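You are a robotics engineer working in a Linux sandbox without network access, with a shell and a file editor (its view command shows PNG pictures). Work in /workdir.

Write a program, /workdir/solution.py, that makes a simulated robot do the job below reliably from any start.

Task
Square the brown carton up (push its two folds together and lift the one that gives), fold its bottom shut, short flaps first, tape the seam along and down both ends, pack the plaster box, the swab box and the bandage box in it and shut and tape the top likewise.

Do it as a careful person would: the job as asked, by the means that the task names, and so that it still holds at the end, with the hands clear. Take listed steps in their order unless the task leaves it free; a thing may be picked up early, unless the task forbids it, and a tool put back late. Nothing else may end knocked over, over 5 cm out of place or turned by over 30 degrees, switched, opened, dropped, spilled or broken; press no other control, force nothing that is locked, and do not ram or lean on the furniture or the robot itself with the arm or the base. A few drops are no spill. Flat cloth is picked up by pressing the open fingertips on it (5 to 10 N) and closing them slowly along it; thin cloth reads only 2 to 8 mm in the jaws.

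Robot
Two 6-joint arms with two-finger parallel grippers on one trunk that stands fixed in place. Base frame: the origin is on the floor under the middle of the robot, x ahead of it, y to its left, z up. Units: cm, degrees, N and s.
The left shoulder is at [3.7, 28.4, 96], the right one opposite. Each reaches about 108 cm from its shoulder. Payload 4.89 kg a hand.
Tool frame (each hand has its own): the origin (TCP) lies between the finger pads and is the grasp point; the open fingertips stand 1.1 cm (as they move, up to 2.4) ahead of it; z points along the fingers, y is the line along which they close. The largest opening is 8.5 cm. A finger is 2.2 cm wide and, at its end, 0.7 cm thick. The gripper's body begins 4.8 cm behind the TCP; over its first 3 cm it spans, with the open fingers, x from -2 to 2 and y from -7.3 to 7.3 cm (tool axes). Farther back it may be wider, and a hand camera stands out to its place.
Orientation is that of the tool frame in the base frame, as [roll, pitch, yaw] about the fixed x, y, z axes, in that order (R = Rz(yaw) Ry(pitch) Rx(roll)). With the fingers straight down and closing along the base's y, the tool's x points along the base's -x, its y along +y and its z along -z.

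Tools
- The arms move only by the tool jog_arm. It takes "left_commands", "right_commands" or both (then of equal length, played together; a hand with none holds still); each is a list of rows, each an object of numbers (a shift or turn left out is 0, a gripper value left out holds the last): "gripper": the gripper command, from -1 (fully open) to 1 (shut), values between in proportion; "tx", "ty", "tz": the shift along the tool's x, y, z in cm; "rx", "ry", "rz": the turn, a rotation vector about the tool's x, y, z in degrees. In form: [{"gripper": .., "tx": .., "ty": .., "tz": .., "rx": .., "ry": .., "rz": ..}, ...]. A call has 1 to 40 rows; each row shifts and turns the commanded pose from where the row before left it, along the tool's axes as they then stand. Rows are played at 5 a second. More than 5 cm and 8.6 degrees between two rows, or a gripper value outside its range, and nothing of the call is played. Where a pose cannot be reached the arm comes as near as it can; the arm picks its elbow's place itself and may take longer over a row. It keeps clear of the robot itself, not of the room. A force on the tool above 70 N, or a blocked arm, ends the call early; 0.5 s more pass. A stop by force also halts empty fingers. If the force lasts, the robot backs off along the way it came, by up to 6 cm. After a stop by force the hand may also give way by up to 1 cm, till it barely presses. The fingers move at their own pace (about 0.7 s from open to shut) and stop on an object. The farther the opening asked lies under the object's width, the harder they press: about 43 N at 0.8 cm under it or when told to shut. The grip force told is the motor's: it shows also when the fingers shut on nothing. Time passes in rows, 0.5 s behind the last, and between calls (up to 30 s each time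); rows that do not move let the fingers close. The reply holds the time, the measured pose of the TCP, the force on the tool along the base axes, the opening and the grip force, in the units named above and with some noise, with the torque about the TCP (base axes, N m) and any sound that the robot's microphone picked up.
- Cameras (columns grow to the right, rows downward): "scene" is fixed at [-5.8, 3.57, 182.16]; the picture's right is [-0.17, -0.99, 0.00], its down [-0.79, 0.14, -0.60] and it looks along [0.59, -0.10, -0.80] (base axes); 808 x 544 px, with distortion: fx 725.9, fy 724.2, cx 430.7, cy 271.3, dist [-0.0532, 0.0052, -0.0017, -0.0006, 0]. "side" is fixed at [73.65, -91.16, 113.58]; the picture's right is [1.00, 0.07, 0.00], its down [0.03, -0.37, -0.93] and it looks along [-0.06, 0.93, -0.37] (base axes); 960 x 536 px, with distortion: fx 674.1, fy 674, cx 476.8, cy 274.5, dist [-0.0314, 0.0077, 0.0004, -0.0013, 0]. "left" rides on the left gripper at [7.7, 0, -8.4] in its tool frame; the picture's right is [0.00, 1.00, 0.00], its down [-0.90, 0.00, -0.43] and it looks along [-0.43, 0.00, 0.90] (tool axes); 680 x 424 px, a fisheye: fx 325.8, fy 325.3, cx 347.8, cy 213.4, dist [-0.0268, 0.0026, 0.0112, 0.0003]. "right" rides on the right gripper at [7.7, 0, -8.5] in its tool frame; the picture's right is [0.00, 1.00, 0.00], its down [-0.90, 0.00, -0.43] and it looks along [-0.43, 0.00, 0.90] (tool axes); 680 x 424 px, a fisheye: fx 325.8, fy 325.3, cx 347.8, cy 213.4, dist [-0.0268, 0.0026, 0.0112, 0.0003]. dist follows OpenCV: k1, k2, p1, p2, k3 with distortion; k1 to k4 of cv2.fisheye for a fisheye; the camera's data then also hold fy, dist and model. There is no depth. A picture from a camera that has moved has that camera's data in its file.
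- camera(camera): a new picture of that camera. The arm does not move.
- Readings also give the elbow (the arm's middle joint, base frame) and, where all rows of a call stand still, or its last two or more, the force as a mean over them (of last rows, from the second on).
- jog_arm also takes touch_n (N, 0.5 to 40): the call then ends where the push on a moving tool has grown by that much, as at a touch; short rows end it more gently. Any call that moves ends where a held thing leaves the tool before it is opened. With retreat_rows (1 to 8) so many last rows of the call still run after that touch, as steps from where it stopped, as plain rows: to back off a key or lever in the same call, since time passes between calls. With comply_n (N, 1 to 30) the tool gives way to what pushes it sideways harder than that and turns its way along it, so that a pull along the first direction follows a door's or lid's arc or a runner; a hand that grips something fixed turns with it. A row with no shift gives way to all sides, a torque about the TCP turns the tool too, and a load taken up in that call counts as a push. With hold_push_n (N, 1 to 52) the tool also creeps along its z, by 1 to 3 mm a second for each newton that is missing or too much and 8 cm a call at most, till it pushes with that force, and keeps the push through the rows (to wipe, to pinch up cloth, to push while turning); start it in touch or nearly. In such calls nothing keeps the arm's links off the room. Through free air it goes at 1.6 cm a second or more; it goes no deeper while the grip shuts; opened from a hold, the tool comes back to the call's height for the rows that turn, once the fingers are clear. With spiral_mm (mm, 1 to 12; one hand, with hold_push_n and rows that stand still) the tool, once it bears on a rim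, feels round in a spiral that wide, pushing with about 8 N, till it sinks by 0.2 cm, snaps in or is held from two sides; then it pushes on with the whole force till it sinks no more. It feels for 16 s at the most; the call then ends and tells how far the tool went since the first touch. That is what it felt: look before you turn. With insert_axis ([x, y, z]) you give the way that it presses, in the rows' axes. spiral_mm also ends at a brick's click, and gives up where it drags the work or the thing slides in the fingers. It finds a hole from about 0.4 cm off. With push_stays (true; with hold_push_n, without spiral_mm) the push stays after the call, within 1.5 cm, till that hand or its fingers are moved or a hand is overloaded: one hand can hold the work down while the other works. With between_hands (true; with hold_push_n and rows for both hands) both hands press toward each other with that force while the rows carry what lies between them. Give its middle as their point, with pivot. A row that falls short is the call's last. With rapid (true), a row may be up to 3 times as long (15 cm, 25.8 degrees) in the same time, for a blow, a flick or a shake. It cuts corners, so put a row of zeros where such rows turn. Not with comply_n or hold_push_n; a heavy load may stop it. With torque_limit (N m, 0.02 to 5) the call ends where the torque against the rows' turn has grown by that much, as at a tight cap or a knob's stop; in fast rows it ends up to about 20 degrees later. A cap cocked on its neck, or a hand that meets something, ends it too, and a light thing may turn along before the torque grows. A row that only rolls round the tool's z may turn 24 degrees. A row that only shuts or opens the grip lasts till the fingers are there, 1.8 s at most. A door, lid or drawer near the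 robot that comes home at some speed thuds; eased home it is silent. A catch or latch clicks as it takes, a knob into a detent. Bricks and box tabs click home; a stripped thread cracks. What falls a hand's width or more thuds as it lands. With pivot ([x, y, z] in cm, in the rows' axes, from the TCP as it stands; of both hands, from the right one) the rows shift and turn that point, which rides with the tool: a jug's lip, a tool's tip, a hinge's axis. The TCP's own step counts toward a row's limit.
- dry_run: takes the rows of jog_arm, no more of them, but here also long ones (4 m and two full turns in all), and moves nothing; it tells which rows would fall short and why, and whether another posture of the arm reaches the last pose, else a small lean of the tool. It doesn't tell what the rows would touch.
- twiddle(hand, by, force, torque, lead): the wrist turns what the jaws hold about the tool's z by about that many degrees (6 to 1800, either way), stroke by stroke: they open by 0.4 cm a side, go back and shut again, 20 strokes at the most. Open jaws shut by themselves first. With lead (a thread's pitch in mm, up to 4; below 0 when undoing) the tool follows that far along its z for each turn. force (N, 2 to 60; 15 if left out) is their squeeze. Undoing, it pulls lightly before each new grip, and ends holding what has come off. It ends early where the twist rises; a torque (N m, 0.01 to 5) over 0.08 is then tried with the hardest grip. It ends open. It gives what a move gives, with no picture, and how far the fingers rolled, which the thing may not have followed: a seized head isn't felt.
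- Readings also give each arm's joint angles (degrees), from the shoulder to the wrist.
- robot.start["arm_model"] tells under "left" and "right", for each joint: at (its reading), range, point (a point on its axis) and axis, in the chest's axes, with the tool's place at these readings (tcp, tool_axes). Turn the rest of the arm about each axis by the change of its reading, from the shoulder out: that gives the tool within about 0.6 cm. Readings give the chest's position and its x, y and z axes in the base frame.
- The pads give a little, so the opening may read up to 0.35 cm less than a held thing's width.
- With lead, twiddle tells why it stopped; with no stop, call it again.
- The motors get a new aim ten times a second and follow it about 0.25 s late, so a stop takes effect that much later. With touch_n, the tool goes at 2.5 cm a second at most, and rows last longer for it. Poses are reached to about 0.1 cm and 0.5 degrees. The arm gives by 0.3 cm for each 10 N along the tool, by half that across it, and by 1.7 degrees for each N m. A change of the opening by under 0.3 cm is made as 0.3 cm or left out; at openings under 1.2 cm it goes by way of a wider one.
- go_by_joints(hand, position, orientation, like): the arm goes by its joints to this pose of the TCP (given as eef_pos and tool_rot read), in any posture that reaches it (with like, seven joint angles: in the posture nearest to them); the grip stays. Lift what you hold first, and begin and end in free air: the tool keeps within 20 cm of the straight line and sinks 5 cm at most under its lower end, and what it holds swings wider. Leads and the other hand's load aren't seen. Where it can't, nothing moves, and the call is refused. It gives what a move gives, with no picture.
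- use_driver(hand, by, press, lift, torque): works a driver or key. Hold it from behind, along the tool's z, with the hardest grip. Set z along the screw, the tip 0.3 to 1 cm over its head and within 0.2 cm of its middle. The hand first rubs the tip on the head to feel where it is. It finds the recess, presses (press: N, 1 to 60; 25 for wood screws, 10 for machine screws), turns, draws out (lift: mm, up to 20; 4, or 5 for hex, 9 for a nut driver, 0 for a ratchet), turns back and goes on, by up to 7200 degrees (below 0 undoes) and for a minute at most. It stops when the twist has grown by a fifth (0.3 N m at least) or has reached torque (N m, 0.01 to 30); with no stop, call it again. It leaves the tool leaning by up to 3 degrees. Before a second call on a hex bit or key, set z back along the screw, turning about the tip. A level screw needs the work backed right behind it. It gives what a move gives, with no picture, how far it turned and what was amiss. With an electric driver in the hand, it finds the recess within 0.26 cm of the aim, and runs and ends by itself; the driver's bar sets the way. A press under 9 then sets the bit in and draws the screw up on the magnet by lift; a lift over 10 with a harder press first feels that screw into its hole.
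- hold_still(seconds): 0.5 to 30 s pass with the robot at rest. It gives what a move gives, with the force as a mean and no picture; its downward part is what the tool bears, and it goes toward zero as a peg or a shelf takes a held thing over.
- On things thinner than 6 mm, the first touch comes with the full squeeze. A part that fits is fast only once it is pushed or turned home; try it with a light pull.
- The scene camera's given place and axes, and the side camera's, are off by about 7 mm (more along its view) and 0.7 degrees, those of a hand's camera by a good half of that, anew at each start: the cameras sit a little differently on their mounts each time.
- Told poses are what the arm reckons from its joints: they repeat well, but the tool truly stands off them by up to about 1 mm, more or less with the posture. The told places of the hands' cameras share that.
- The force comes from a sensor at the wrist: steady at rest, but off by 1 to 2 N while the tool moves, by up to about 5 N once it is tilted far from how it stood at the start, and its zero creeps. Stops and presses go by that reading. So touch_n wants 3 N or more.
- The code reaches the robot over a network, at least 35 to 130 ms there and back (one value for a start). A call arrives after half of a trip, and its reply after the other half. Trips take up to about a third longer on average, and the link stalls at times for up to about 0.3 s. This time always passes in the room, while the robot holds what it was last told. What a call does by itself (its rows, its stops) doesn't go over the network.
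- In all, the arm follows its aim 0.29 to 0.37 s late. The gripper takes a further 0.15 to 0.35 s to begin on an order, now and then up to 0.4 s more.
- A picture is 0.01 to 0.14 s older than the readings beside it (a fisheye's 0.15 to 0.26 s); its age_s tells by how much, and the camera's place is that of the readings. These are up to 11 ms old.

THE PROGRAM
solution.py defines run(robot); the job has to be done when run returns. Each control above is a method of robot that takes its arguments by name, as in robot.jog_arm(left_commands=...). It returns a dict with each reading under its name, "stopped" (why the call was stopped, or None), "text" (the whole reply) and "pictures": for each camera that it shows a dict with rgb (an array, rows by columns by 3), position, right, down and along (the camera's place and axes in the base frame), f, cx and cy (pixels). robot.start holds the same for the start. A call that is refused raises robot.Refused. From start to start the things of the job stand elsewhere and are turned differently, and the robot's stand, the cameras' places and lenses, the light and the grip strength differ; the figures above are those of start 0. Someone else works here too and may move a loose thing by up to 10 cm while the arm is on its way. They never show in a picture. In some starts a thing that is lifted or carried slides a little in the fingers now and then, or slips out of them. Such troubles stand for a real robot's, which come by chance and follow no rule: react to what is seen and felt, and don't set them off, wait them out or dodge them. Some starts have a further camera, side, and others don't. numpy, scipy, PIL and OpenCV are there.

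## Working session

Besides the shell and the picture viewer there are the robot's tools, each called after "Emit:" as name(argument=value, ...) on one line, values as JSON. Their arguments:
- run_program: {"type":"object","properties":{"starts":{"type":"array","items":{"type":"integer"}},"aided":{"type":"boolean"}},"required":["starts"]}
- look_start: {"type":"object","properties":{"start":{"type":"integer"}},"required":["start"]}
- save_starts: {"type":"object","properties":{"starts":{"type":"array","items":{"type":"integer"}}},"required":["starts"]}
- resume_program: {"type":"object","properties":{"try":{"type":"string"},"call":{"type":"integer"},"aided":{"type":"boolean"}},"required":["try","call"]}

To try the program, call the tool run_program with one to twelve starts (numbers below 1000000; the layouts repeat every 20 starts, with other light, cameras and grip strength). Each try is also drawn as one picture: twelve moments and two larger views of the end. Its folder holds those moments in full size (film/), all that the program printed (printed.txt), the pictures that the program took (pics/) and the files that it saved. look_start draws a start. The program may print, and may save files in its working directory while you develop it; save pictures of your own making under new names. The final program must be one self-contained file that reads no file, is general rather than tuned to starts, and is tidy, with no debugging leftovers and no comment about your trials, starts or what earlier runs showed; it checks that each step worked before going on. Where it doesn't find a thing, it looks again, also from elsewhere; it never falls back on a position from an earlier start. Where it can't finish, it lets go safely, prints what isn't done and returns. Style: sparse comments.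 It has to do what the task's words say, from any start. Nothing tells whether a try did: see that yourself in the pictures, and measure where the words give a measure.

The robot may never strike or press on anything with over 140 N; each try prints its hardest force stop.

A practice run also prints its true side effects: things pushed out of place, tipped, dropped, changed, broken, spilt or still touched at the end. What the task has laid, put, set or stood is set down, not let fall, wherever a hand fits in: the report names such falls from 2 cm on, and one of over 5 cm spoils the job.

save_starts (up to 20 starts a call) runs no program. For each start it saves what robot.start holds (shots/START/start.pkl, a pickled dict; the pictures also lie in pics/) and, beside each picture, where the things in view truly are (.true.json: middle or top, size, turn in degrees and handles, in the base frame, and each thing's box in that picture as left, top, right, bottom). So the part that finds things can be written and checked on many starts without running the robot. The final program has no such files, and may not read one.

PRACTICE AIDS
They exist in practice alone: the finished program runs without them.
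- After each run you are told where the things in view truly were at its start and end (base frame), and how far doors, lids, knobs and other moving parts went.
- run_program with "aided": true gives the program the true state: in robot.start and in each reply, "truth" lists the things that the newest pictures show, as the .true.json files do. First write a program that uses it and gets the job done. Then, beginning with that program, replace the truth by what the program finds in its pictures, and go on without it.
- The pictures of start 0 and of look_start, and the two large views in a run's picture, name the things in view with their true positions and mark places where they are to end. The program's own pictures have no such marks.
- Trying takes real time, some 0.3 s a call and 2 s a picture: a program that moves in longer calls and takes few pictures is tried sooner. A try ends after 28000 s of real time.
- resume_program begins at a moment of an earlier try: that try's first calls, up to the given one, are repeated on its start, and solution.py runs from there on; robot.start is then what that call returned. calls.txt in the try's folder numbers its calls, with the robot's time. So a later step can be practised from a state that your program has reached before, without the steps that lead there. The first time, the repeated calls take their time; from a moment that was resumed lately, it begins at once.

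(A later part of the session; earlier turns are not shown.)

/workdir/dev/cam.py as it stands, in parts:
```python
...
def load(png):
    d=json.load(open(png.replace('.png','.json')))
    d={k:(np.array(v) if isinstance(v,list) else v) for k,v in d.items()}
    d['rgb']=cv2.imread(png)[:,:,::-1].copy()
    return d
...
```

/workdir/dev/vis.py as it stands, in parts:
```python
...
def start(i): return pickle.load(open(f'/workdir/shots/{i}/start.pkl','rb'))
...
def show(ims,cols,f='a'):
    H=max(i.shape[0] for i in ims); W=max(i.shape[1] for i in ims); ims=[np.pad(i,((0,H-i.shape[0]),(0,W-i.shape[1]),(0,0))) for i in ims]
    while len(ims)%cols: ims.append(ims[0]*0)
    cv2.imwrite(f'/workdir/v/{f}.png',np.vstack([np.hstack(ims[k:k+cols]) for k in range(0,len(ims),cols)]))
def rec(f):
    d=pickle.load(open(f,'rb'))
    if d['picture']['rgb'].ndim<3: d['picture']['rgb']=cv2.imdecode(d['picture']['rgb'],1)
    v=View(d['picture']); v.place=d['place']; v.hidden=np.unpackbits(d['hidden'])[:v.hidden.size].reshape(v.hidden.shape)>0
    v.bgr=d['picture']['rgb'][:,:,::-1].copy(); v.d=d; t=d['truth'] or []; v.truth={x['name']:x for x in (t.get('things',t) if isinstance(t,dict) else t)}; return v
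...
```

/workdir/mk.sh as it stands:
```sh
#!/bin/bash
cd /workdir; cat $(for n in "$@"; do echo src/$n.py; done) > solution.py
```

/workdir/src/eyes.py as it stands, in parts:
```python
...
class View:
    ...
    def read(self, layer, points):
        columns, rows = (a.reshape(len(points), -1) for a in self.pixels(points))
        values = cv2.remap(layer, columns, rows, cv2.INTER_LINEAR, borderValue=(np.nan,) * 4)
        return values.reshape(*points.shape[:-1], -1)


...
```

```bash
        return Job.plan(self,what,paths,but,more)
def dry(i,V=False,limit=.4):
    out=[]; g['note']=lambda *a:out.append(' '.join(map(str,a)).replace("'left': ",'').replace("'right': ",'')) if a[0]=='route' or a[0]=='plan' and (V or a[2]<limit) else None
    r=Fake(i); job=DEV['job']=Dry(r); job.i=i
    try: job.work()
    except Failed as e: out.append('FAILED '+str(e))
    P={h:Posture(h,r.log[h]) for h in r.log}
    print(i,'rows',r.rows,'ease',*[f'{P[h].ease.min():.2f}' for h in P],'room',*[f"{P[h].room(job.fixed).min():.1f}" for h in P],'apart %.1f'%P['left'].apart(P['right']).min(),'|',' | '.join(o if V else o.split('{')[0].replace('plan ','') for o in out),flush=True)
if __name__=='__main__':
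    for i in map(int,sys.argv[1:]) if len(sys.argv)>1 else range(20): dry(i,bool(os.environ.get('V')))
E
python3 - <<'E'
s=open('/workdir/dev/fake.py').read()
s=s.replace("        s.rows+=len(","""        for h,rows in(('left',left_commands),('right',right_commands)):
            if rows and 'gripper' in rows[-1]:
                gap=(1-rows[-1]['gripper'])*4.25; s.now[h+'_finger_gap']=2.2 if h=='right' and gap==0 else gap+.7*(h=='left' and 4<gap<4.9)
        s.rows+=len(""")
open('/workdir/dev/fake.py','w').write(s)
s=open('/workdir/dev/vis.py').read()
s=s.replace("d=pickle.load(open(f,'rb')); v=View","d=pickle.load(open(f,'rb'))\n    if d['picture']['rgb'].ndim<3: d['picture']['rgb']=cv2.imdecode(d['picture']['rgb'],1)\n    v=View")
open('/workdir/dev/vis.py','w').write(s)
E
time python3 dev/sim.py
```

```text
0 rows 1835 ease -0.34 0.96 room 1.4 5.1 apart 2.9 | fold the short flaps 0.33  | hold the carton from behind 0.29  | pack the plaster box 0.16  | pack the bandage box 0.16  | hold the carton from behind 0.29 
1 rows 1837 ease 1.32 0.89 room 2.3 3.6 apart 4.5 | hold the carton from behind 0.29  | hold the carton from behind -0.17 
2 rows 1874 ease 1.02 1.02 room 3.2 4.5 apart 4.5 | hold the carton from behind 0.2  | hold the carton from behind 0.29 
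3 rows 572 ease 1.37 -1.44 room 3.6 3.4 apart 2.7 | square the carton 0.35  | fold the front flap -0.12  | route -0.77 | fold the back flap -0.12  | route -0.39 | take the gun -0.05  | hold the carton from behind -0.21  | FAILED no way for the arms to hold the carton from behind
4 rows 1063 ease 1.57 1.16 room 2.6 5.1 apart 4.5 | hold the carton from behind 0.29  | route -0.28 | pack the plaster box -0.2  | FAILED no way for the arms to pack the plaster box
5 rows 1840 ease 0.09 0.54 room 2.1 5.1 apart 3.7 | route -0.47 | hold the carton from behind 0.29  | pack the plaster box 0.23  | pack the bandage box 0.25  | hold the carton from behind 0.29 
6 rows 1860 ease 1.52 1.01 room 2.1 4.0 apart 4.5 | hold the carton from behind 0.29 
7 rows 1862 ease 0.44 1.22 room 3.2 5.2 apart 4.5 | hold the carton from behind 0.22  | hold the carton from behind -0.17 
8 rows 1854 ease 0.63 0.63 room 3.3 3.7 apart 4.5 | square the carton 0.37  | hold the carton from behind 0.29 
9 rows 26 ease 4.22 1.73 room 18.1 15.9 apart 30.9 | square the carton -0.24  | FAILED no way for the arms to square the carton
10 rows 1855 ease 1.71 1.16 room 3.2 5.0 apart 4.5 | 
11 rows 1856 ease 0.28 0.95 room 0.6 4.5 apart 4.5 | hold the carton from behind 0.29  | pack the plaster box 0.39  | pack the bandage box 0.2  | hold the carton from behind -0.17 
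12 rows 1799 ease 0.71 0.11 room 3.3 5.1 apart 4.5 | square the carton 0.11  | hold the carton from behind 0.29 
13 rows 1856 ease 1.07 1.00 room 3.0 4.5 apart 4.5 | hold the carton from behind 0.2  | hold the carton from behind 0.29 
14 rows 1830 ease 0.28 0.77 room 1.6 5.1 apart 4.5 | square the carton 0.37  | hold the carton from behind 0.2  | pack the plaster box 0.28  | pack the bandage box 0.31  | hold the carton from behind -0.17 
15 rows 1867 ease -0.30 0.69 room 2.7 4.1 apart 3.3 | fold the short flaps 0.37  | hold the carton from behind 0.2  | hold the carton from behind 0.29 
16 rows 1843 ease 1.07 0.66 room 3.3 5.1 apart 4.5 | hold the carton from behind 0.29 
17 rows 1810 ease 1.11 0.24 room 3.0 5.7 apart 4.5 | square the carton 0.24 
18 rows 1839 ease -0.38 0.29 room 2.9 5.1 apart 2.9 | fold the short flaps 0.28  | take the gun 0.34  | hold the carton from behind 0.2  | take the gun 0.34  | hold the carton from behind 0.29 
19 rows 1840 ease 0.50 0.73 room 3.1 5.1 apart 4.5 | square the carton -0.08  | hold the carton from behind 0.2  | hold the carton from behind 0.29 
real	0m42.142s
user	0m41.873s
sys	0m0.384s
```

```bash
cd /workdir && ./mk.sh core eyes steps dev t1 && (nohup sh -c 'for p in "du=-5 dyaw=0" "du=-5 dyaw=10" "du=-5 dyaw=-10" "du=-9 dyaw=0" "du=-1 dyaw=0" "du=-9 dyaw=-10" "du=-1 dyaw=-10" "du=-9 dyaw=10"; do echo "== $p"; P="$p" python3 dev/sim.py; done' > /tmp/scan.txt 2>&1 &)
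```

```text
(no output)
```

Emit:
run_program(starts=[10,6,16,2], aided=true)

```text
start 10: the program ran to its end; ended at 260 s after 103 calls; force stops 1, the hardest at 89 N; side effects: carton front bottom is still touched; picture: runs/039_start10/film.png
truly, at the start (base frame, cm): brown carton middle [65.0, 0.0, 72.2], turned -45.0 degrees; plaster box middle [41.9, 10.7, 73.6], turned 55.0 degrees; brown carton inside top [62.0, -3.0, 79.8], turned -45.0 degrees; swab box middle [47.2, 21.5, 73.9], turned -86.0 degrees; bandage box middle [55.5, 26.5, 73.8], turned -45.0 degrees; brown carton front bottom flap middle [58.9, -6.1, 72.2], turned to 0.0 degrees (shut 90.0, open 0.0); brown carton left bottom flap middle [56.7, -3.4, 72.8], turned to 0.0 degrees (shut 90.0, open 0.0); brown carton back bottom flap middle [69.5, -16.7, 73.1], turned to 0.0 degrees (shut 90.0, open 0.0); brown carton right bottom flap middle [72.3, -18.9, 72.4], turned to -0.0 degrees (shut 90.0, open 0.0); brown carton left wall middle [62.5, 2.5, 72.8], turned to 2.0 degrees (shut 90.0, open 0.0); brown carton back wall middle [75.6, -10.6, 73.1], turned to 178.0 degrees (shut 90.0, open 0.0); brown carton right wall middle [78.1, -13.1, 72.4], turned to 2.0 degrees (shut 90.0, open 0.0); brown carton left top flap middle [68.4, 8.3, 72.8], turned to 0.0 degrees (shut 90.0, open 0.0); brown carton front top flap middle [71.1, 6.1, 72.2], turned to 0.0 degrees (shut 90.0, open 0.0); brown carton back top flap middle [81.7, -4.5, 73.1], turned to 0.0 degrees (shut 90.0, open 0.0); brown carton right top flap middle [83.9, -7.3, 72.4], turned to -0.0 degrees (shut 90.0, open 0.0)
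truly, at the end (base frame, cm): brown carton middle [48.2, 14.8, 80.0], turned -64.0 degrees; plaster box middle [36.3, 14.7, 73.6], turned 42.0 degrees; brown carton inside top [53.8, 15.6, 86.7], turned -64.0 degrees; swab box middle [44.8, 31.2, 73.9], turned -69.0 degrees; bandage box middle [52.9, 36.7, 73.8], turned -43.0 degrees; brown carton right bottom flap middle [57.1, 8.8, 85.0], turned to 90.0 degrees (shut 90.0, open 0.0); brown carton right wall middle [59.8, 7.2, 80.1], turned to 87.4 degrees (shut 90.0, open 0.0); brown carton front bottom flap middle [50.3, 14.1, 85.7], turned to 90.3 degrees (shut 90.0, open 0.0); brown carton right top flap middle [62.3, 5.3, 75.5], turned to -96.0 degrees (shut 90.0, open 0.0); brown carton back bottom flap middle [57.2, 16.0, 88.6], turned to 89.8 degrees (shut 90.0, open 0.0); brown carton front top flap middle [46.1, 15.0, 75.2], turned to -107.0 degrees (shut 90.0, open 0.0); brown carton back wall middle [61.8, 19.0, 85.8], turned to 92.6 degrees (shut 90.0, open 0.0); brown carton left bottom flap middle [50.6, 21.6, 88.6], turned to 90.0 degrees (shut 90.0, open 0.0); brown carton back top flap middle [63.9, 22.3, 78.1], turned to 2.7 degrees (shut 90.0, open 0.0); brown carton left wall middle [50.3, 26.6, 85.7], turned to 87.4 degrees (shut 90.0, open 0.0); brown carton left top flap middle [52.7, 29.0, 78.2], turned to 13.3 degrees (shut 90.0, open 0.0)
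truly, parts that move: brown carton front bottom flap turns from 90 (shut) to 0 (open) degrees: 0 at the start, -1.4 to 90.8 on the way, 90.3 at the end; brown carton left bottom flap turns from 90 (shut) to 0 (open) degrees: 0 at the start, 0 to 99.4 on the way, 90 at the end; brown carton back bottom flap turns from 90 (shut) to 0 (open) degrees: 0 at the start, -2.3 to 90.3 on the way, 89.8 at the end; brown carton right bottom flap turns from 90 (shut) to 0 (open) degrees: -0 at the start, -0 to 96.7 on the way, 90 at the end; brown carton left wall turns from 90 (shut) to 0 (open) degrees: 2 at the start, 2 to 134.2 on the way, 87.4 at the end; brown carton back wall turns from 90 (shut) to 0 (open) degrees: 178 at the start, 45.8 to 178 on the way, 92.6 at the end; brown carton right wall turns from 90 (shut) to 0 (open) degrees: 2 at the start, 2 to 134.2 on the way, 87.4 at the end; brown carton left top flap turns from 90 (shut) to 0 (open) degrees: 0 at the start, 0 to 22.6 on the way, 13.3 at the end
FAILED 259.1 capped stopped in row 6 (left hand): the force on the tool passed its limit at 89 N (the readings are from after the stop); the commanded pose is now the measured one

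start 6: the program ran to its end; ended at 476 s after 183 calls; force stops 0; side effects: swabs on the floor; bandages on the floor; bandages was dropped, not set down; swabs was dropped, not set down; picture: runs/039_start6/film.png
truly, at the start (base frame, cm): brown carton middle [71.4, -2.4, 72.2], turned -50.0 degrees; plaster box middle [41.8, 16.6, 73.6], turned -44.0 degrees; brown carton inside top [68.2, -5.1, 79.8], turned -50.0 degrees; swab box middle [49.7, 25.5, 73.9], turned -54.0 degrees; bandage box middle [64.3, 27.5, 73.8], turned -132.0 degrees; brown carton left bottom flap middle [62.8, -5.0, 72.8], turned to 0.0 degrees (shut 90.0, open 0.0); brown carton front bottom flap middle [64.8, -7.9, 72.2], turned to 0.0 degrees (shut 90.0, open 0.0); brown carton left wall middle [69.2, 0.3, 72.8], turned to 2.0 degrees (shut 90.0, open 0.0); brown carton back bottom flap middle [74.4, -19.5, 73.1], turned to 0.0 degrees (shut 90.0, open 0.0); brown carton right bottom flap middle [76.9, -21.9, 72.4], turned to -0.0 degrees (shut 90.0, open 0.0); brown carton left top flap middle [75.5, 5.5, 72.8], turned to 0.0 degrees (shut 90.0, open 0.0); brown carton back wall middle [81.0, -14.0, 73.1], turned to 178.0 degrees (shut 90.0, open 0.0); brown carton front top flap middle [78.1, 3.1, 72.2], turned to 0.0 degrees (shut 90.0, open 0.0); carton leaflet middle [90.7, 13.7, 85.3], turned -42.0 degrees
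truly, at the end (base frame, cm): brown carton middle [69.6, -4.4, 85.4], turned -46.0 degrees; plaster box middle [45.7, 14.2, 73.6], turned -63.0 degrees; brown carton inside top [67.0, -6.9, 77.4], turned -46.0 degrees; swab box middle [34.5, 10.3, 2.7], turned -1.0 degrees; bandage box middle [48.5, -0.3, 4.0], turned 98.0 degrees; brown carton left top flap middle [53.8, -4.2, 87.2], turned to 0.5 degrees (shut 90.0, open 0.0); brown carton back top flap middle [57.1, -16.5, 82.9], turned to 1.2 degrees (shut 90.0, open 0.0); brown carton left wall middle [57.4, -0.6, 80.7], turned to 89.9 degrees (shut 90.0, open 0.0); brown carton front top flap middle [65.8, -8.1, 92.2], turned to 0.3 degrees (shut 90.0, open 0.0); brown carton back wall middle [60.8, -12.9, 76.0], turned to 90.1 degrees (shut 90.0, open 0.0); brown carton right top flap middle [69.4, -20.2, 87.2], turned to 0.3 degrees (shut 90.0, open 0.0); brown carton left bottom flap middle [62.1, -1.4, 77.0], turned to 87.1 degrees (shut 90.0, open 0.0); brown carton back bottom flap middle [65.7, -8.2, 72.2], turned to 52.3 degrees (shut 90.0, open 0.0); brown carton right wall middle [73.0, -16.7, 80.7], turned to 89.9 degrees (shut 90.0, open 0.0)
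truly, parts that move: brown carton left bottom flap turns from 90 (shut) to 0 (open) degrees: 0 at the start, 0 to 101.5 on the way, 87.1 at the end; brown carton front bottom flap turns from 90 (shut) to 0 (open) degrees: 0 at the start, -1.4 to 90.9 on the way, 51.1 at the end; brown carton left wall turns from 90 (shut) to 0 (open) degrees: 2 at the start, 2 to 134.7 on the way, 89.9 at the end; brown carton back bottom flap turns from 90 (shut) to 0 (open) degrees: 0 at the start, -5 to 90.3 on the way, 52.3 at the end; brown carton right bottom flap turns from 90 (shut) to 0 (open) degrees: -0 at the start, -0 to 98.5 on the way, 87.2 at the end; brown carton left top flap turns from 90 (shut) to 0 (open) degrees: 0 at the start, 0 to 0.5 on the way, 0.5 at the end; brown carton back wall turns from 90 (shut) to 0 (open) degrees: 178 at the start, 45.3 to 178 on the way, 90.1 at the end; brown carton front top flap turns from 90 (shut) to 0 (open) degrees: 0 at the start, -0.9 to 2.5 on the way, 0.3 at the end
FAILED 474.0 shut no way for the arms to look

start 16: the program ran to its end; ended at 211 s after 83 calls; force stops 0; side effects: carton back bottom is still touched; carton front bottom is still touched; picture: runs/039_start16/film.png
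truly, at the start (base frame, cm): brown carton middle [68.6, -3.6, 72.2], turned -45.0 degrees; plaster box middle [44.0, 6.9, 73.6], turned -9.0 degrees; brown carton inside top [65.6, -6.5, 79.8], turned -45.0 degrees; swab box middle [50.3, 18.5, 73.9], turned -106.0 degrees; bandage box middle [57.3, 27.4, 73.8], turned -122.0 degrees; brown carton back bottom flap middle [73.1, -20.3, 73.1], turned to 0.0 degrees (shut 90.0, open 0.0); brown carton right bottom flap middle [75.8, -22.5, 72.4], turned to -0.0 degrees (shut 90.0, open 0.0); brown carton back wall middle [79.2, -14.2, 73.1], turned to 178.0 degrees (shut 90.0, open 0.0); brown carton right wall middle [81.7, -16.7, 72.4], turned to 2.0 degrees (shut 90.0, open 0.0); brown carton front bottom flap middle [62.5, -9.7, 72.2], turned to 0.0 degrees (shut 90.0, open 0.0); brown carton left bottom flap middle [60.2, -6.9, 72.8], turned to 0.0 degrees (shut 90.0, open 0.0); brown carton right top flap middle [87.5, -10.8, 72.4], turned to -0.0 degrees (shut 90.0, open 0.0); brown carton back top flap middle [85.3, -8.0, 73.1], turned to 0.0 degrees (shut 90.0, open 0.0); brown carton left wall middle [66.1, -1.1, 72.8], turned to 2.0 degrees (shut 90.0, open 0.0); red tape gun middle [100.0, -29.3, 74.9], turned 45.0 degrees; brown carton left top flap middle [71.9, 4.8, 72.8], turned to 0.0 degrees (shut 90.0, open 0.0)
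truly, at the end (base frame, cm): brown carton middle [60.5, -2.7, 84.4], turned -65.0 degrees; plaster box middle [44.0, 6.9, 73.6], turned -9.0 degrees; brown carton inside top [67.5, 0.6, 88.6], turned -65.0 degrees; swab box middle [50.3, 18.5, 73.9], turned -106.0 degrees; bandage box middle [57.3, 27.4, 73.8], turned -122.0 degrees; brown carton right bottom flap middle [70.6, -6.1, 88.8], turned to 90.0 degrees (shut 90.0, open 0.0); brown carton back bottom flap middle [71.0, 2.3, 89.4], turned to 87.8 degrees (shut 90.0, open 0.0); brown carton front bottom flap middle [64.0, -1.1, 89.2], turned to 90.3 degrees (shut 90.0, open 0.0); red tape gun middle [100.5, -32.6, 74.9], turned 41.0 degrees; brown carton right wall middle [72.2, -9.5, 84.4], turned to 90.1 degrees (shut 90.0, open 0.0); brown carton back wall middle [74.4, 3.9, 84.4], turned to 89.9 degrees (shut 90.0, open 0.0); brown carton left bottom flap middle [64.4, 7.3, 88.8], turned to 90.0 degrees (shut 90.0, open 0.0); brown carton left wall middle [62.7, 10.7, 84.4], turned to 90.1 degrees (shut 90.0, open 0.0); brown carton right top flap middle [72.2, -9.5, 76.1], turned to 0.0 degrees (shut 90.0, open 0.0); brown carton back top flap middle [74.3, 3.8, 75.8], turned to 1.5 degrees (shut 90.0, open 0.0); brown carton front top flap middle [60.6, -2.7, 75.8], turned to 0.7 degrees (shut 90.0, open 0.0)
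truly, parts that move: brown carton back bottom flap turns from 90 (shut) to 0 (open) degrees: 0 at the start, -4.1 to 90.3 on the way, 87.8 at the end; brown carton right bottom flap turns from 90 (shut) to 0 (open) degrees: -0 at the start, -0 to 96.2 on the way, 90 at the end; brown carton back wall turns from 90 (shut) to 0 (open) degrees: 178 at the start, 45.4 to 178 on the way, 89.9 at the end; brown carton right wall turns from 90 (shut) to 0 (open) degrees: 2 at the start, 2 to 134.6 on the way, 90.1 at the end; brown carton front bottom flap turns from 90 (shut) to 0 (open) degrees: 0 at the start, -1.4 to 90.7 on the way, 90.3 at the end; brown carton left bottom flap turns from 90 (shut) to 0 (open) degrees: 0 at the start, 0 to 98.6 on the way, 90 at the end; brown carton right top flap turns from 90 (shut) to 0 (open) degrees: -0 at the start, -0 to -0 on the way, 0 at the end; brown carton back top flap turns from 90 (shut) to 0 (open) degrees: 0 at the start, 0 to 4.1 on the way, 1.5 at the end
FAILED 210.8 capped stopped in row 39 (right hand): the held thing left the tool; the commanded pose is now the measured one

start 2: the program ran to its end; ended at 347 s after 142 calls; force stops 0; side effects: none; picture: runs/039_start2/film.png
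truly, at the start (base frame, cm): brown carton middle [65.0, -7.1, 72.2], turned -45.0 degrees; plaster box middle [43.1, 3.3, 73.6], turned -44.0 degrees; brown carton inside top [62.0, -10.1, 79.8], turned -45.0 degrees; swab box middle [52.0, 8.6, 73.9], turned 106.0 degrees; bandage box middle [60.0, 17.1, 73.8], turned -28.0 degrees; brown carton left bottom flap middle [56.7, -10.5, 72.8], turned to 0.0 degrees (shut 90.0, open 0.0); brown carton front bottom flap middle [58.9, -13.2, 72.2], turned to 0.0 degrees (shut 90.0, open 0.0); brown carton back bottom flap middle [69.5, -23.8, 73.1], turned to 0.0 degrees (shut 90.0, open 0.0); brown carton left wall middle [62.5, -4.6, 72.8], turned to 2.0 degrees (shut 90.0, open 0.0); brown carton right bottom flap middle [72.3, -26.0, 72.4], turned to -0.0 degrees (shut 90.0, open 0.0); brown carton back wall middle [75.6, -17.7, 73.1], turned to 178.0 degrees (shut 90.0, open 0.0); brown carton left top flap middle [68.4, 1.2, 72.8], turned to 0.0 degrees (shut 90.0, open 0.0); brown carton right wall middle [78.1, -20.2, 72.4], turned to 2.0 degrees (shut 90.0, open 0.0); brown carton front top flap middle [71.1, -1.0, 72.2], turned to 0.0 degrees (shut 90.0, open 0.0); brown carton back top flap middle [81.7, -11.6, 73.1], turned to 0.0 degrees (shut 90.0, open 0.0); brown carton right top flap middle [83.9, -14.4, 72.4], turned to -0.0 degrees (shut 90.0, open 0.0)
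truly, at the end (base frame, cm): brown carton middle [62.7, -4.7, 84.4], turned -136.0 degrees; plaster box middle [43.1, 3.3, 73.6], turned -44.0 degrees; brown carton inside top [68.0, -10.2, 88.6], turned -136.0 degrees; swab box middle [52.0, 8.6, 73.9], turned 106.0 degrees; bandage box middle [60.0, 17.1, 73.8], turned -28.0 degrees; brown carton back bottom flap middle [71.2, -13.6, 91.6], turned to 51.1 degrees (shut 90.0, open 0.0); brown carton front bottom flap middle [64.7, -6.8, 91.6], turned to 51.1 degrees (shut 90.0, open 0.0); brown carton right bottom flap middle [62.6, -15.3, 89.0], turned to 87.0 degrees (shut 90.0, open 0.0); brown carton back wall middle [73.3, -15.8, 84.4], turned to 90.1 degrees (shut 90.0, open 0.0); brown carton right wall middle [59.9, -18.0, 84.4], turned to 89.9 degrees (shut 90.0, open 0.0); brown carton left bottom flap middle [73.3, -5.1, 89.0], turned to 87.0 degrees (shut 90.0, open 0.0); brown carton left wall middle [76.1, -2.5, 84.4], turned to 89.9 degrees (shut 90.0, open 0.0); brown carton front top flap middle [62.7, -4.7, 75.8], turned to -0.1 degrees (shut 90.0, open 0.0); brown carton back top flap middle [73.2, -15.8, 75.8], turned to 0.9 degrees (shut 90.0, open 0.0); brown carton right top flap middle [59.9, -17.9, 76.2], turned to -0.0 degrees (shut 90.0, open 0.0); brown carton left top flap middle [76.0, -2.6, 76.2], turned to 0.8 degrees (shut 90.0, open 0.0)
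truly, parts that move: brown carton left bottom flap turns from 90 (shut) to 0 (open) degrees: 0 at the start, 0 to 100 on the way, 87 at the end; brown carton front bottom flap turns from 90 (shut) to 0 (open) degrees: 0 at the start, -1.4 to 90.5 on the way, 51.1 at the end; brown carton back bottom flap turns from 90 (shut) to 0 (open) degrees: 0 at the start, -2 to 90.3 on the way, 51.1 at the end; brown carton left wall turns from 90 (shut) to 0 (open) degrees: 2 at the start, 2 to 134.7 on the way, 89.9 at the end; brown carton right bottom flap turns from 90 (shut) to 0 (open) degrees: -0 at the start, -0 to 92.9 on the way, 87 at the end; brown carton back wall turns from 90 (shut) to 0 (open) degrees: 178 at the start, 45.3 to 178 on the way, 90.1 at the end; brown carton left top flap turns from 90 (shut) to 0 (open) degrees: 0 at the start, 0 to 0.9 on the way, 0.8 at the end; brown carton right wall turns from 90 (shut) to 0 (open) degrees: 2 at the start, 2 to 134.7 on the way, 89.9 at the end
FAILED 343.3 capped the carton does not turn over
```

```bash
cd /workdir && cat > dev/log.sh <<'E'
#!/bin/bash
# dev/log.sh RUN START [from] [to]
f=/workdir/runs/$1_start$2/log.txt
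sed -n "/${3:-.}/,/${4:-ZZZZ}/p" $f | sed -E "s/ +/ /g; s/\[ /[/g; s/ \]/]/g; s/'(left|right)': //g; s/np.float64//g; s/'//g; s/, /,/g" | cut -c1-${W:-170}
E
chmod +x dev/log.sh; dev/log.sh 039 2
```

```text
SEE #3 leaflet at [79.9 -2.4] -45 0.66 
plan look 1.0 {(5,15,0),(5,15,45)}
SEE #5 leaflet at [0. -0.] 0 29.2 
SEE #5 red tape gun at [32.6 -9.9] 90 err [-0.24 0.38] 0.0 0.67 
SEE #5 plaster box at [-30.2 -21.9] 1 err [0.23 -0.11] -0.0 0.83 
SEE #5 swab box at [-27.7 -12.] -29 err [-0.25 0.16] 0.0 0.81 
SEE #5 bandage box at [-28. -0.6] 17 err [0.03 -0.54] 0.0 0.77 
plan look 1.0 {(35,15,0),(35,15,45)}
SEE #7 carton at [-7.6 -13.8] -0 err [-0.09 -0.1] -0.3 [(flat,(0.82))] flat 0 rightW=2
plan square the carton 0.66 {(),(-1,0)}
[hover] t=19.2 | l [-13.83 -0.09 8.27] F [-0.3 0.3 0.7] g 5.04 | r [29.36 -0.04 8.89] F [-1. -0.4 0.4] g 0.0
table 71.96 seen 72.62 [-0.6 0.9 1.5]
plan square the carton 0.44 {(),(-1,0)}
[pushed] t=31.1 | l [-12.63 -0.04 1.64] F [-7.9 -1.2 2.3] g 5.04 | r [27.36 -0.07 2.27] F [6. -0.3 0.2] g 0.0
[raised] t=37.2 | l [-13.11 -0.05 1.75] F [-2.8 0.1 -0.1] g 5.04 | r [13.89 -0.09 16.17] F [0.5 -1.9 9.2] g 0.0
[118] t=46.2 | l [-8.03 -0.1 15.64] F [-2.4 -2.6 7.7] g 5.08 | r [13.83 -0.07 15.78] F [-1.8 0.1 0.2] g 0.0
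[peak] t=53.7 | l [-11.18 -0.04 13.08] F [-1. -0. 2.7] g 5.04 | r [17.38 -0.04 20.62] F [-2.4 0.4 0.1] g 0.0
 STATE rightW=135 walls [-4.9 0.25 5.07] 0.5
plan look 1.0 {(35,15,0),(35,15,45)}
SEE #12 carton at [-6.8 -13.6] -0 err [0.51 -0.06] -0.3 [(tube,(0.54)),(flat,0)] tube 90 rightW=89
plan turn the carton over 1.0 {(35,45,0),(38,20,25)}
push 0.39 7.7
[turned] t=90.4 | l [-11.35 -5.64 13.2] F [-5.2 -0.5 2.3] g 5.04 | r [15.67 -7.05 13.75] F [4.7 -0.4 1.2] g 0.0
plan look 1.0 {(35,15,0),(35,15,45)}
 moved brown carton [-8.4 -11.7 12.2] tilt 90 t None
SEE #14 carton at [-4.4 -20.1] -1 err [0.43 0.01] 0.2 [(standing,(0.59)),(tube,(0.44))] standing 90 rightW=90
plan fold the short flaps 1.0 {(1,20),(1,45,15)}
[short flaps] t=114.4 | l [-0.17 2.68 17.43] F [0.8 -0.8 5.3] g 8.6 | r [13.64 2.69 29.66] F [-1.8 0.1 -1.3] g 0.0
 STATE backB=-2 leftB=100 rightB=92 rightW=88 walls [0.64 -0.34 12.44] -0.2
plan fold the front flap 1.0 {(-1,35,10),None}
[front flap] t=125.2 | l [-0.21 2.54 17.32] F [0.8 -2.7 3.8] g 8.56 | r [3.72 -4.31 19.87] F [-2. 3.2 13.] g 0.0
 STATE frontB=90 frontT=2 leftB=100 rightB=93 rightW=89 walls [0.95 -0.23 12.44] 0.4
plan fold the back flap 0.81 {(-1,45),None}
[shut] t=139.0 | l [-4.33 -0.05 18.88] F [1.3 -1.5 20.] g 8.68 | r [4.72 -8.48 24.88] F [0.8 -0.1 -3.1] g 0.0
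plan look 1.0 {(35,15,45),None}
SEE #18 carton at [-3.6 -20.5] -1 err [-0.21 -0.15] -1.0 [(capped,(0.5))] capped 90 backB=89 backT=2 frontB=90 leftB=90 rightB=90 rightW=89
plan look 1.0 {(10,25,45),None}
SEE #19 red tape gun at [32.7 -9.5] 90 err [0.13 0.26] 0.0 0.75 
plan take the gun 1.0 {(),None}
SEE #20 red tape gun at [32.8 -9.7] 90 err [-0.05 0.19] 0.0 0.66 
[gun] t=159.8 | l [-5.18 0.26 18.85] F [0.2 -1.7 19.6] g 8.68 | r [37.87 5.9 7.95] F [0.6 0.3 -6.7] g 2.2
 moved red tape gun [-0.1 0.3 3.8] tilt 13 t None
 STATE backB=89 backT=2 frontB=90 leftB=90 rightB=90 rightW=89 walls [0.14 0.15 12.44] 1.0
 gun in hand [0.03 0.06 -0.95] 13
[gun ready] t=165.6 | l [-5.18 0.26 18.85] F [-0.1 -1.7 20.] g 8.68 | r [15.29 -0.42 32.99] F [2.7 1.1 -9.2] g 2.2
 moved red tape gun [-20.3 5.4 20.6] tilt 103 t None
 STATE backB=89 backT=2 frontB=90 leftB=90 rightB=90 rightW=89 walls [0.14 0.15 12.44] 1.0
 gun in hand [0.05 0.07 -0.98] 103
[wall 12.67 [12.25 0.12 -4.53]] t=170.3 | l [-5.25 0.3 18.83] F [-3. -0.9 20.3] g 8.68 | r [11.41 -0.15 33.03] F [10.4 1.1 -8.4] g 2.24
[top [12.02 0.17 0.26]] t=175.0 | l [-5.26 0.28 18.79] F [-3. -1.4 20.] g 8.68 | r [11.27 -0.2 37.82] F [8.8 1. -4.4] g 2.24
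[begun [7.79 0.12 -2.22]] t=176.9 rip | l [-5.33 0.25 18.78] F [-5.6 -1.4 20.1] g 8.72 | r [6.98 -0.22 35.34] F [13.4 1.5 -3.8] g 3.0
plan hold the carton from behind 0.2 {((-15,40),-7,0),()}
[braced] t=185.9 rip snap | l [-2.9 5.76 19.53] F [0.7 1.4 13.9] g 8.56 | r [6.46 -0.21 33.48] F [1.6 0.7 -8.7] g 2.2
[edge [-12.24 -0.01 -7.67]] t=193.7 | l [-2.86 5.76 19.4] F [-0.7 -0. 19.5] g 8.56 | r [-20.99 -0.18 27.95] F [3.5 0.8 -8.8] g 2.24
[far -9.15 [-7.83 -0.07 -8.94]] t=202.1 | l [-2.87 5.75 19.37] F [-0.6 0.2 18.7] g 8.56 | r [-21.53 -0.19 23.37] F [3.3 1.3 -9.3] g 2.24
[down [-7.83 -0.09 -14.46]] t=204.6 | l [-2.87 5.75 19.36] F [-0.5 -0.4 18.8] g 8.56 | r [-21.54 -0.24 17.85] F [3.4 1.1 -8.9] g 2.24
[away] t=207.6 | l [-2.89 5.73 19.25] F [-0.1 -0.4 19.5] g 8.48 | r [-24.65 -0.23 30.8] F [3.2 1.1 -8.9] g 2.24
route -0.26
[gun down] t=219.2 | l [-2.89 5.73 19.22] F [-0.1 -0.9 19.2] g 8.48 | r [37.92 5.97 3.33] F [0.8 0. -6.3] g 2.2
plan look 1.0 {(35,15,0),(35,15,45)}
 moved brown carton [4.1 15.9 0.] tilt 90 t None
SEE #25 carton at [-0.5 -20.8] 0 err [7.22 3.59] 89.1 [(capped,(0.45))] capped 90 backB=52 frontB=52 leftB=87 rightB=87 rightW=90
plan turn the carton over 1.0 {(45,55,0),(38,20,25)}
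push 1.8 -0.0
[turned] t=258.8 | l [-16.37 1.2 8.52] F [-0.1 -0.7 3.1] g 5.04 | r [7.55 0.21 9.15] F [-1.5 -0.5 -0.9] g 0.0
plan look 1.0 {(35,15,0),(35,15,45)}
SEE #27 carton at [0.3 -17.1] 2 err [3.61 3.53] 89.4 [(lying,(0.42)),(capped,(0.44))] capped 90 backB=51 frontB=51 leftB=87 rightB=87 rightW=90
plan turn the carton over 1.0 {(45,55,0),(38,20,25)}
push 1.7 0.5
[turned] t=297.9 | l [-17.21 -1.9 8.61] F [0.1 -0.5 2.4] g 5.04 | r [6.68 -3.89 9.01] F [-1.3 -0.4 -1.1] g 0.0
plan look 1.0 {(35,15,0),(35,15,45)}
SEE #29 carton at [0.4 -20.7] 0 err [-6.78 -3.58] -89.3 [(lying,(0.43)),(capped,(0.46))] capped 90 backB=51 frontB=51 leftB=87 rightB=87 rightW=90
plan turn the carton over 1.0 {(45,55,0),(38,20,25)}
push 1.78 0.1
[turned] t=336.6 | l [-17.25 1.11 8.57] F [0.3 -0.8 2.3] g 5.04 | r [6.46 0.05 8.91] F [-1.6 -0.2 -0.6] g 0.0
plan look 1.0 {(35,15,0),(35,15,45)}
SEE #31 carton at [0.2 -17.4] -1 err [-3.5 -3.48] -89.7 [(lying,(0.42)),(capped,(0.45))] capped 90 backB=51 frontB=51 leftB=87 rightB=87 rightW=90
[failed] t=343.3 | l [-23.67 -4.48 37.34] F [-0.4 -0.6 1.6] g 8.52 | r [10.3 -5.49 39.28] F [-1.1 -0.2 -0.1] g 8.52
 STATE backB=51 frontB=51 leftB=87 rightB=87 rightW=90 walls [-3.46 3.52 12.44] 89.7
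FAILED the carton does not turn over
```

```bash
cd /workdir && for s in 10 6 16; do echo == $s; dev/log.sh 039 $s | grep -v "^plan\|box at\|leaflet" | grep -v "^\[\(hover\|pushed\|raised\|118\|peak\|turned\|short\|front\)" | cut -c1-150 | head -34; done
```

```text
== 10
SEE #5 red tape gun at [33.2 -9.6] 91 err [0.26 0.02] 0.8 0.7 
SEE #7 carton at [-7.3 -14.1] 1 err [0.02 0.11] 0.1 [(flat,(0.8))] flat 0 rightW=2
table 71.95 seen 71.75 [-1.2 0. 1.4]
 STATE rightW=134 walls [-4.8 -0.14 6.] 0.1
SEE #12 carton at [-6.8 -14.2] 1 err [0.03 0.06] 0.5 [(tube,(0.53)),(flat,0)] tube 89 rightW=88
push 0.45 7.4
 moved brown carton [-8.4 -10.9 12.2] tilt 90 t None
SEE #14 carton at [-4.7 -20.1] -1 err [0.22 0.12] -0.7 [(standing,(0.6)),(tube,(0.47))] standing 90 rightW=90
 STATE backB=-2 leftB=98 rightB=96 rightW=87 walls [0.68 -0.49 12.45] 0.9
 STATE backT=3 frontB=91 frontT=2 leftB=99 rightB=97 rightW=89 walls [0.91 -0.1 12.45] 0.7
[shut] t=138.0 | l [-4.31 0.02 18.82] F [1.5 -0.6 19.7] g 8.68 | r [4.77 -8.53 24.8] F [0.1 1. -1.] g 0.0
SEE #18 carton at [-3.4 -20.5] 1 err [0.32 -0.35] 0.8 [(capped,(0.6))] capped 90 backB=89 backT=3 frontB=90 frontT=2 leftB=90 rightB=90 rightW=89
SEE #19 red tape gun at [33.2 -9.9] 91 err [-0.04 -0.01] 0.5 0.7 
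SEE #20 red tape gun at [33.1 -9.9] 91 err [-0.07 0.04] 0.5 0.63 
[gun] t=159.3 | l [-5.65 0.65 18.77] F [1.1 -0.6 19.3] g 8.68 | r [38.51 4.08 8.04] F [0.3 0.3 -5.1] g 2.21
 moved red tape gun [0. -0.1 4.8] tilt 1 t None
 STATE backB=90 backT=3 frontB=90 frontT=2 leftB=90 rightB=90 rightW=89 walls [-0.35 0.39 12.45] -1.0
 gun in hand [-0.04 0.01 -0.] 1
[gun ready] t=165.5 | l [-5.66 0.65 18.77] F [1.4 -0.9 19.2] g 8.71 | r [15.35 -0.56 33.04] F [0.5 0.1 -6.2] g 2.21
 moved red tape gun [-20.6 5.9 19.7] tilt 92 t None
 STATE backB=90 backT=3 frontB=90 leftB=90 rightB=90 rightW=89 walls [-0.35 0.39 12.45] -1.0
 gun in hand [-0.05 -0. -0.05] 92
[wall 12.18 [11.79 0.05 -4.63]] t=170.8 rip | l [-5.7 0.68 18.76] F [-1.2 -0.2 19.6] g 8.71 | r [10.9 -0.21 32.93] F [6.7 -0.4 -4.4] g 2.23
[top [11.32 0.03 0.69]] t=175.4 rip rip | l [-5.7 0.69 18.74] F [-1.3 0.2 18.8] g 8.71 | r [10.62 -0.23 38.25] F [4.6 -0.5 3.8] g 2.21
[begun [7.62 0.33 0.31]] t=177.4 | l [-5.75 0.66 18.74] F [-3. -0.8 18.8] g 8.71 | r [6.72 -0.16 37.86] F [9.8 0.4 0.7] g 2.71
[braced] t=186.2 snap | l [-3.78 7.65 18.88] F [-4.7 -2.4 18.2] g 8.6 | r [6.26 -0.19 36.05] F [0.6 -0.2 -4.9] g 2.23
[edge [-10.66 -0. -6.08]] t=194.1 | l [-4.09 7.74 19.07] F [-14.8 -1.5 20.5] g 8.56 | r [-20.92 -0.16 28.74] F [12.9 -1.2 4.6] g 3.44
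[far -13.21 [-11.69 -0.04 -6.61]] t=201.0 | l [-3.79 7.65 18.83] F [-4.1 -2.4 19.] g 8.56 | r [-25.88 -0.22 25.26] F [0.8 -1.3 8.7] g 3.52
[down [-11.74 0.58 -9.82]] t=203.6 | l [-3.99 7.76 18.86] F [-10.2 0.6 20.] g 8.6 | r [-26.73 -0.25 21.2] F [-16.2 4.9 45.2] g 4.2
[away] t=206.7 | l [-3.75 7.73 18.83] F [-4.6 -1.6 19.1] g 8.56 | r [-28.61 -0.11 32.22] F [0.1 -1.1 -5.1] g 2.21
[gun down] t=217.5 | l [-3.72 7.75 18.76] F [-4.7 -2.4 19.2] g 8.47 | r [38.49 3.96 3.47] F [-0.1 -0.4 -3.5] g 2.21
 moved brown carton [-10. 16. 0.] tilt 90 t None
 moved plaster box [-3.9 4.4 0.] tilt 0 t None
 moved swab box [0.4 2.4 0.] tilt 0 t None
== 6
SEE #5 red tape gun at [32.2 -5.4] 82 err [-0.59 0.05] -0.8 0.59 
SEE #7 carton at [-4.2 -15.3] -8 err [-0.31 -0.55] 0.3 [(flat,(0.75))] flat 0 
table 71.94 seen 72.88 [0.4 -0.5 0.7]
 STATE rightW=135 walls [-4.89 0.37 4.82] -0.6
SEE #12 carton at [-3.2 -15.] -9 err [0.53 0.1] -1.0 [(tube,(0.54)),(flat,0)] tube 90 rightW=89
push 0.45 7.6
 moved brown carton [-8.8 -8. 12.2] tilt 90 t None
SEE #14 carton at [-4.9 -18.8] -1 err [0.07 0.29] -0.6 [(standing,(0.57)),(tube,(0.42))] standing 90 rightW=90
 STATE backB=-5 leftB=100 rightB=98 rightW=87 walls [0.52 -0.7 12.46] -0.3
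 STATE backT=4 frontB=91 frontT=2 leftB=102 rightB=98 rightW=89 walls [0.72 -0.25 12.46] -0.1
[shut] t=141.5 | l [-4.37 -0.07 18.85] F [5. -2.7 19.] g 8.68 | r [4.73 -8.48 24.89] F [0.3 0.7 -0.7] g 0.0
SEE #18 carton at [-4.2 -18.7] -2 err [-0.13 0.34] -0.6 [(capped,(0.59))] capped 90 backB=89 backT=3 frontB=90 frontT=2 leftB=90 rightB=90 rightW=89
SEE #19 red tape gun at [32.2 -4.3] 82 err [0.49 0.13] -0.2 0.67 
SEE #20 red tape gun at [32.3 -4.6] 83 err [0.2 0.03] 0.0 0.61 
[gun] t=163.8 | l [-5.01 -0.27 18.82] F [4.5 -2.7 19.5] g 8.68 | r [37.11 9.5 8.05] F [-0.2 -0.5 -5.7] g 2.2
 moved red tape gun [0. 0.2 3.9] tilt 13 t None
 STATE backB=90 backT=3 frontB=90 leftB=90 rightB=90
 gun in hand [-0.31 0.06 -0.94] 13
[gun ready] t=170.1 | l [-5.01 -0.26 18.81] F [4.8 -2.6 19.2] g 8.68 | r [15.3 -0.21 32.87] F [0.8 -0.2 -5.6] g 2.2
 moved red tape gun [-22.8 2. 20.7] tilt 103 t None
 STATE backB=90 backT=4 frontB=90 leftB=90 rightB=90 rightW=89 walls [0.13 -0.34 12.46] 0.6
 gun in hand [-0.29 0.09 -0.95] 103
[wall 12.87 [12.46 0. -4.55]] t=175.1 | l [-5.03 -0.22 18.83] F [3.1 -2.2 19.9] g 8.68 | r [11.59 -0.24 33.] F [7.8 -0.2 -6.1] g 2.24
[top [12.17 0.15 0.03]] t=179.9 | l [-5.05 -0.22 18.81] F [2.5 -1.9 19.3] g 8.68 | r [11.37 -0.18 37.59] F [6.2 -0.6 -1.] g 2.2
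[begun [7.98 0.11 -0.91]] t=181.9 | l [-5.06 -0.22 18.81] F [2.4 -2. 19.2] g 8.68 | r [7.27 -0.27 36.65] F [9.3 0.2 -2.2] g 3.08
[braced] t=189.8 rip | l [-4.52 6.48 18.84] F [-0. -0.3 19.8] g 8.64 | r [6.82 -0.26 35.01] F [0.4 -0.9 -5.5] g 2.2
[edge [-11.61 -0.12 -7.88]] t=197.8 snap | l [-4.52 6.52 18.82] F [-0.6 0.3 19.2] g 8.64 | r [-20.28 -0.32 27.77] F [0.8 -0.7 -6.1] g 2.2
[far -9.01 [-7.76 0.14 -9.3]] t=206.5 | l [-4.52 6.52 18.81] F [-0.7 -0.1 19.3] g 8.68 | r [-21.43 -0.08 23.05] F [0.3 -0.9 -6.1] g 2.2
[down [-7.73 0.14 -14.86]] t=209.1 | l [-4.52 6.52 18.81] F [-0.5 -0.1 19.4] g 8.68 | r [-21.4 -0.08 17.49] F [0.1 -0.9 -5.8] g 2.2
[away] t=212.1 | l [-4.52 6.55 18.8] F [-0.3 0.8 18.9] g 8.68 | r [-24.54 -0.08 30.42] F [0.3 -0.9 -6.6] g 2.2
[gun down] t=224.9 | l [-4.52 6.53 18.79] F [0.6 -0. 18.9] g 8.68 | r [37.23 9.48 3.37] F [-0.4 -1.1 -2.8] g 2.2
 moved brown carton [-1.4 13.8 0.] tilt 90 t None
SEE #25 carton at [-10.3 -11.] -32 err [0.15 0.04] 2.3 [(capped,(0.5))] capped 90 backB=52 backT=2 frontB=52 leftB=87 rightB=87 rightW=90
push 0.46 8.0
== 16
SEE #5 red tape gun at [32.9 -9.9] 90 err [-0.09 -0.27] -0.2 0.68 
SEE #7 carton at [-7.6 -14.2] -0 err [0.14 -0.09] -0.4 [(flat,(0.83))] flat 0 rightW=2
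table 71.98 seen 72.38 [-0.1 -0.6 0.5]
 STATE rightW=135 walls [-4.91 0.3 5.32] 0.6
SEE #12 carton at [-6.9 -13.7] 0 err [0.34 0.13] -0.2 [(tube,(0.53)),(flat,0)] tube 88 rightW=88
push 0.44 7.0
 moved brown carton [-8.5 -11.5 12.2] tilt 90 t None
SEE #14 carton at [-4.6 -19.9] -1 err [0.39 0.39] -0.3 [(standing,(0.57)),(tube,(0.44))] standing 90 rightW=90
 STATE backB=-4 leftB=97 rightB=95 rightW=87 walls [0.61 -0.72 12.42] -0.1
 STATE backT=4 frontB=91 frontT=2 leftB=99 rightB=96 rightW=90 walls [0.96 -0.29 12.42] 0.3
[shut] t=133.9 | l [-4.36 0.05 18.82] F [6. -1.1 19.6] g 8.67 | r [4.79 -8.42 24.85] F [-0.5 -0.9 -1.4] g 0.0
SEE #18 carton at [-3.5 -19.8] -2 err [0.15 0.25] -1.2 [(capped,(0.57))] capped 90 backB=89 backT=4 frontB=90 frontT=2 leftB=90 rightB=90 rightW=90
SEE #19 red tape gun at [32.9 -9.7] 89 err [0.14 -0.23] -0.8 0.67 
SEE #20 red tape gun at [32.9 -10.] 90 err [-0.11 -0.24] -0.5 0.58 
[gun] t=154.7 | l [-5.44 -0.05 18.77] F [2.7 -1.7 19.9] g 8.67 | r [37.86 5.38 8.09] F [-0. -0.6 -5.8] g 2.19
 moved red tape gun [0.3 0. 4.8] tilt 3 t None
 STATE backB=90 backT=4 frontB=90 leftB=90 rightB=90 rightW=90 walls [-0.14 -0.25 12.42] 1.2
 gun in hand [0.05 0.05 -0.1] 3
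[gun ready] t=160.6 | l [-5.44 -0.05 18.77] F [2.8 -1.9 19.8] g 8.67 | r [15.36 -0.52 32.94] F [0.1 -2. -5.5] g 2.19
 moved red tape gun [-20.3 5.6 19.6] tilt 98 t None
 STATE backB=90 backT=4 frontB=90 leftB=90 rightB=90 rightW=90 walls [-0.18 -0.22 12.42] 1.4
 gun in hand [0.1 0.01 -0.53] 98
[wall 12.20 [11.77 0.15 -4.5]] t=165.8 | l [-5.46 -0.01 18.78] F [0.6 -1.7 20.1] g 8.67 | r [10.94 -0.09 33.05] F [7.1 -1.9 -5.9] g 2.24
[top [11.3 0.13 0.85]] t=170.4 | l [-5.46 -0.02 18.78] F [1. -1.4 19.6] g 8.67 | r [10.66 -0.2 38.41] F [3.5 -1.9 4.1] g 2.19
[begun [7.62 0.31 0.86]] t=172.3 rip | l [-5.47 -0.04 18.77] F [0.9 -2.4 19.4] g 8.67 | r [6.68 -0.15 38.4] F [7.2 -0.9 6.8] g 2.65
[braced] t=181.4 rip | l [-4.49 6.42 18.91] F [-2.1 0.2 20.8] g 8.61 | r [6.21 -0.09 36.18] F [-0.4 -1.9 -5.7] g 2.19
[edge [-10.63 -0.14 -5.92]] t=189.4 | l [-4.69 6.52 18.9] F [-6.4 0.5 20.2] g 8.56 | r [-20.49 -0.42 29.12] F [5. -3. 3.2] g 3.89
[far -11.33 [-11.62 0.05 -8.31]] t=197.1 | l [-4.65 6.56 18.93] F [-5.4 1.8 19.9] g 8.56 | r [-24.29 -0.13 24.87] F [-0.5 -3.2 -5.3] g 2.19
[down [-11.93 -0.05 -13.86]] t=199.6 | l [-4.65 6.57 18.93] F [-5.2 2. 20.1] g 8.56 | r [-24.58 -0.22 19.34] F [-0.8 -3.6 -4.5] g 2.19
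[away] t=202.5 | l [-4.66 6.55 18.92] F [-5.4 1.8 20.6] g 8.56 | r [-26.89 -0.14 32.46] F [-0.3 -1.5 -5.5] g 2.19
[failed] t=210.8 stopped in row 39 (right hand): the held thing left the tool; the commanded pose is now the measured one | l [-4.64 6.52 18.92] F [-5
 moved red tape gun [20.5 -8.9 -24.3] tilt 0 t None
 moved brown carton [-1.2 13.3 0.] tilt 90 t None
 STATE backB=88 frontB=90 leftB=90 rightB=90 rightW=90 walls [-8.29 7.65 12.42] -17.7
```

```bash
cd /workdir && cat > /tmp/a.py <<'E'
exec(open('/workdir/dev/vis.py').read())
ims=[]
for s in (10,2):
    for k in (21,23):
        v=rec(f'runs/039_start{s}/view_{k:03d}.pkl'); im=np.uint8(255*(v.bgr/255)**.7); cv2.putText(im,f'{s} {k}',(5,20),0,.6,(0,255,255),1); ims.append(im)
show(ims,2)
E
python3 /tmp/a.py; python3 - <<'E'
import pickle
s=pickle.load(open('/workdir/shots/0/start.pkl','rb')); print([k for k in s])
E
```

```text
['stopped', 'text', 'time', 'left_eef_pos', 'left_tool_rot', 'left_ft_force', 'left_ft_torque', 'left_finger_gap', 'left_grasp_force', 'left_joint angles', 'left_elbow', 'right_eef_pos', 'right_tool_rot', 'right_ft_force', 'right_ft_torque', 'right_finger_gap', 'right_grasp_force', 'right_joint angles', 'right_elbow', 'chest position', 'chest axes', 'pictures', 'arm_model']
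```

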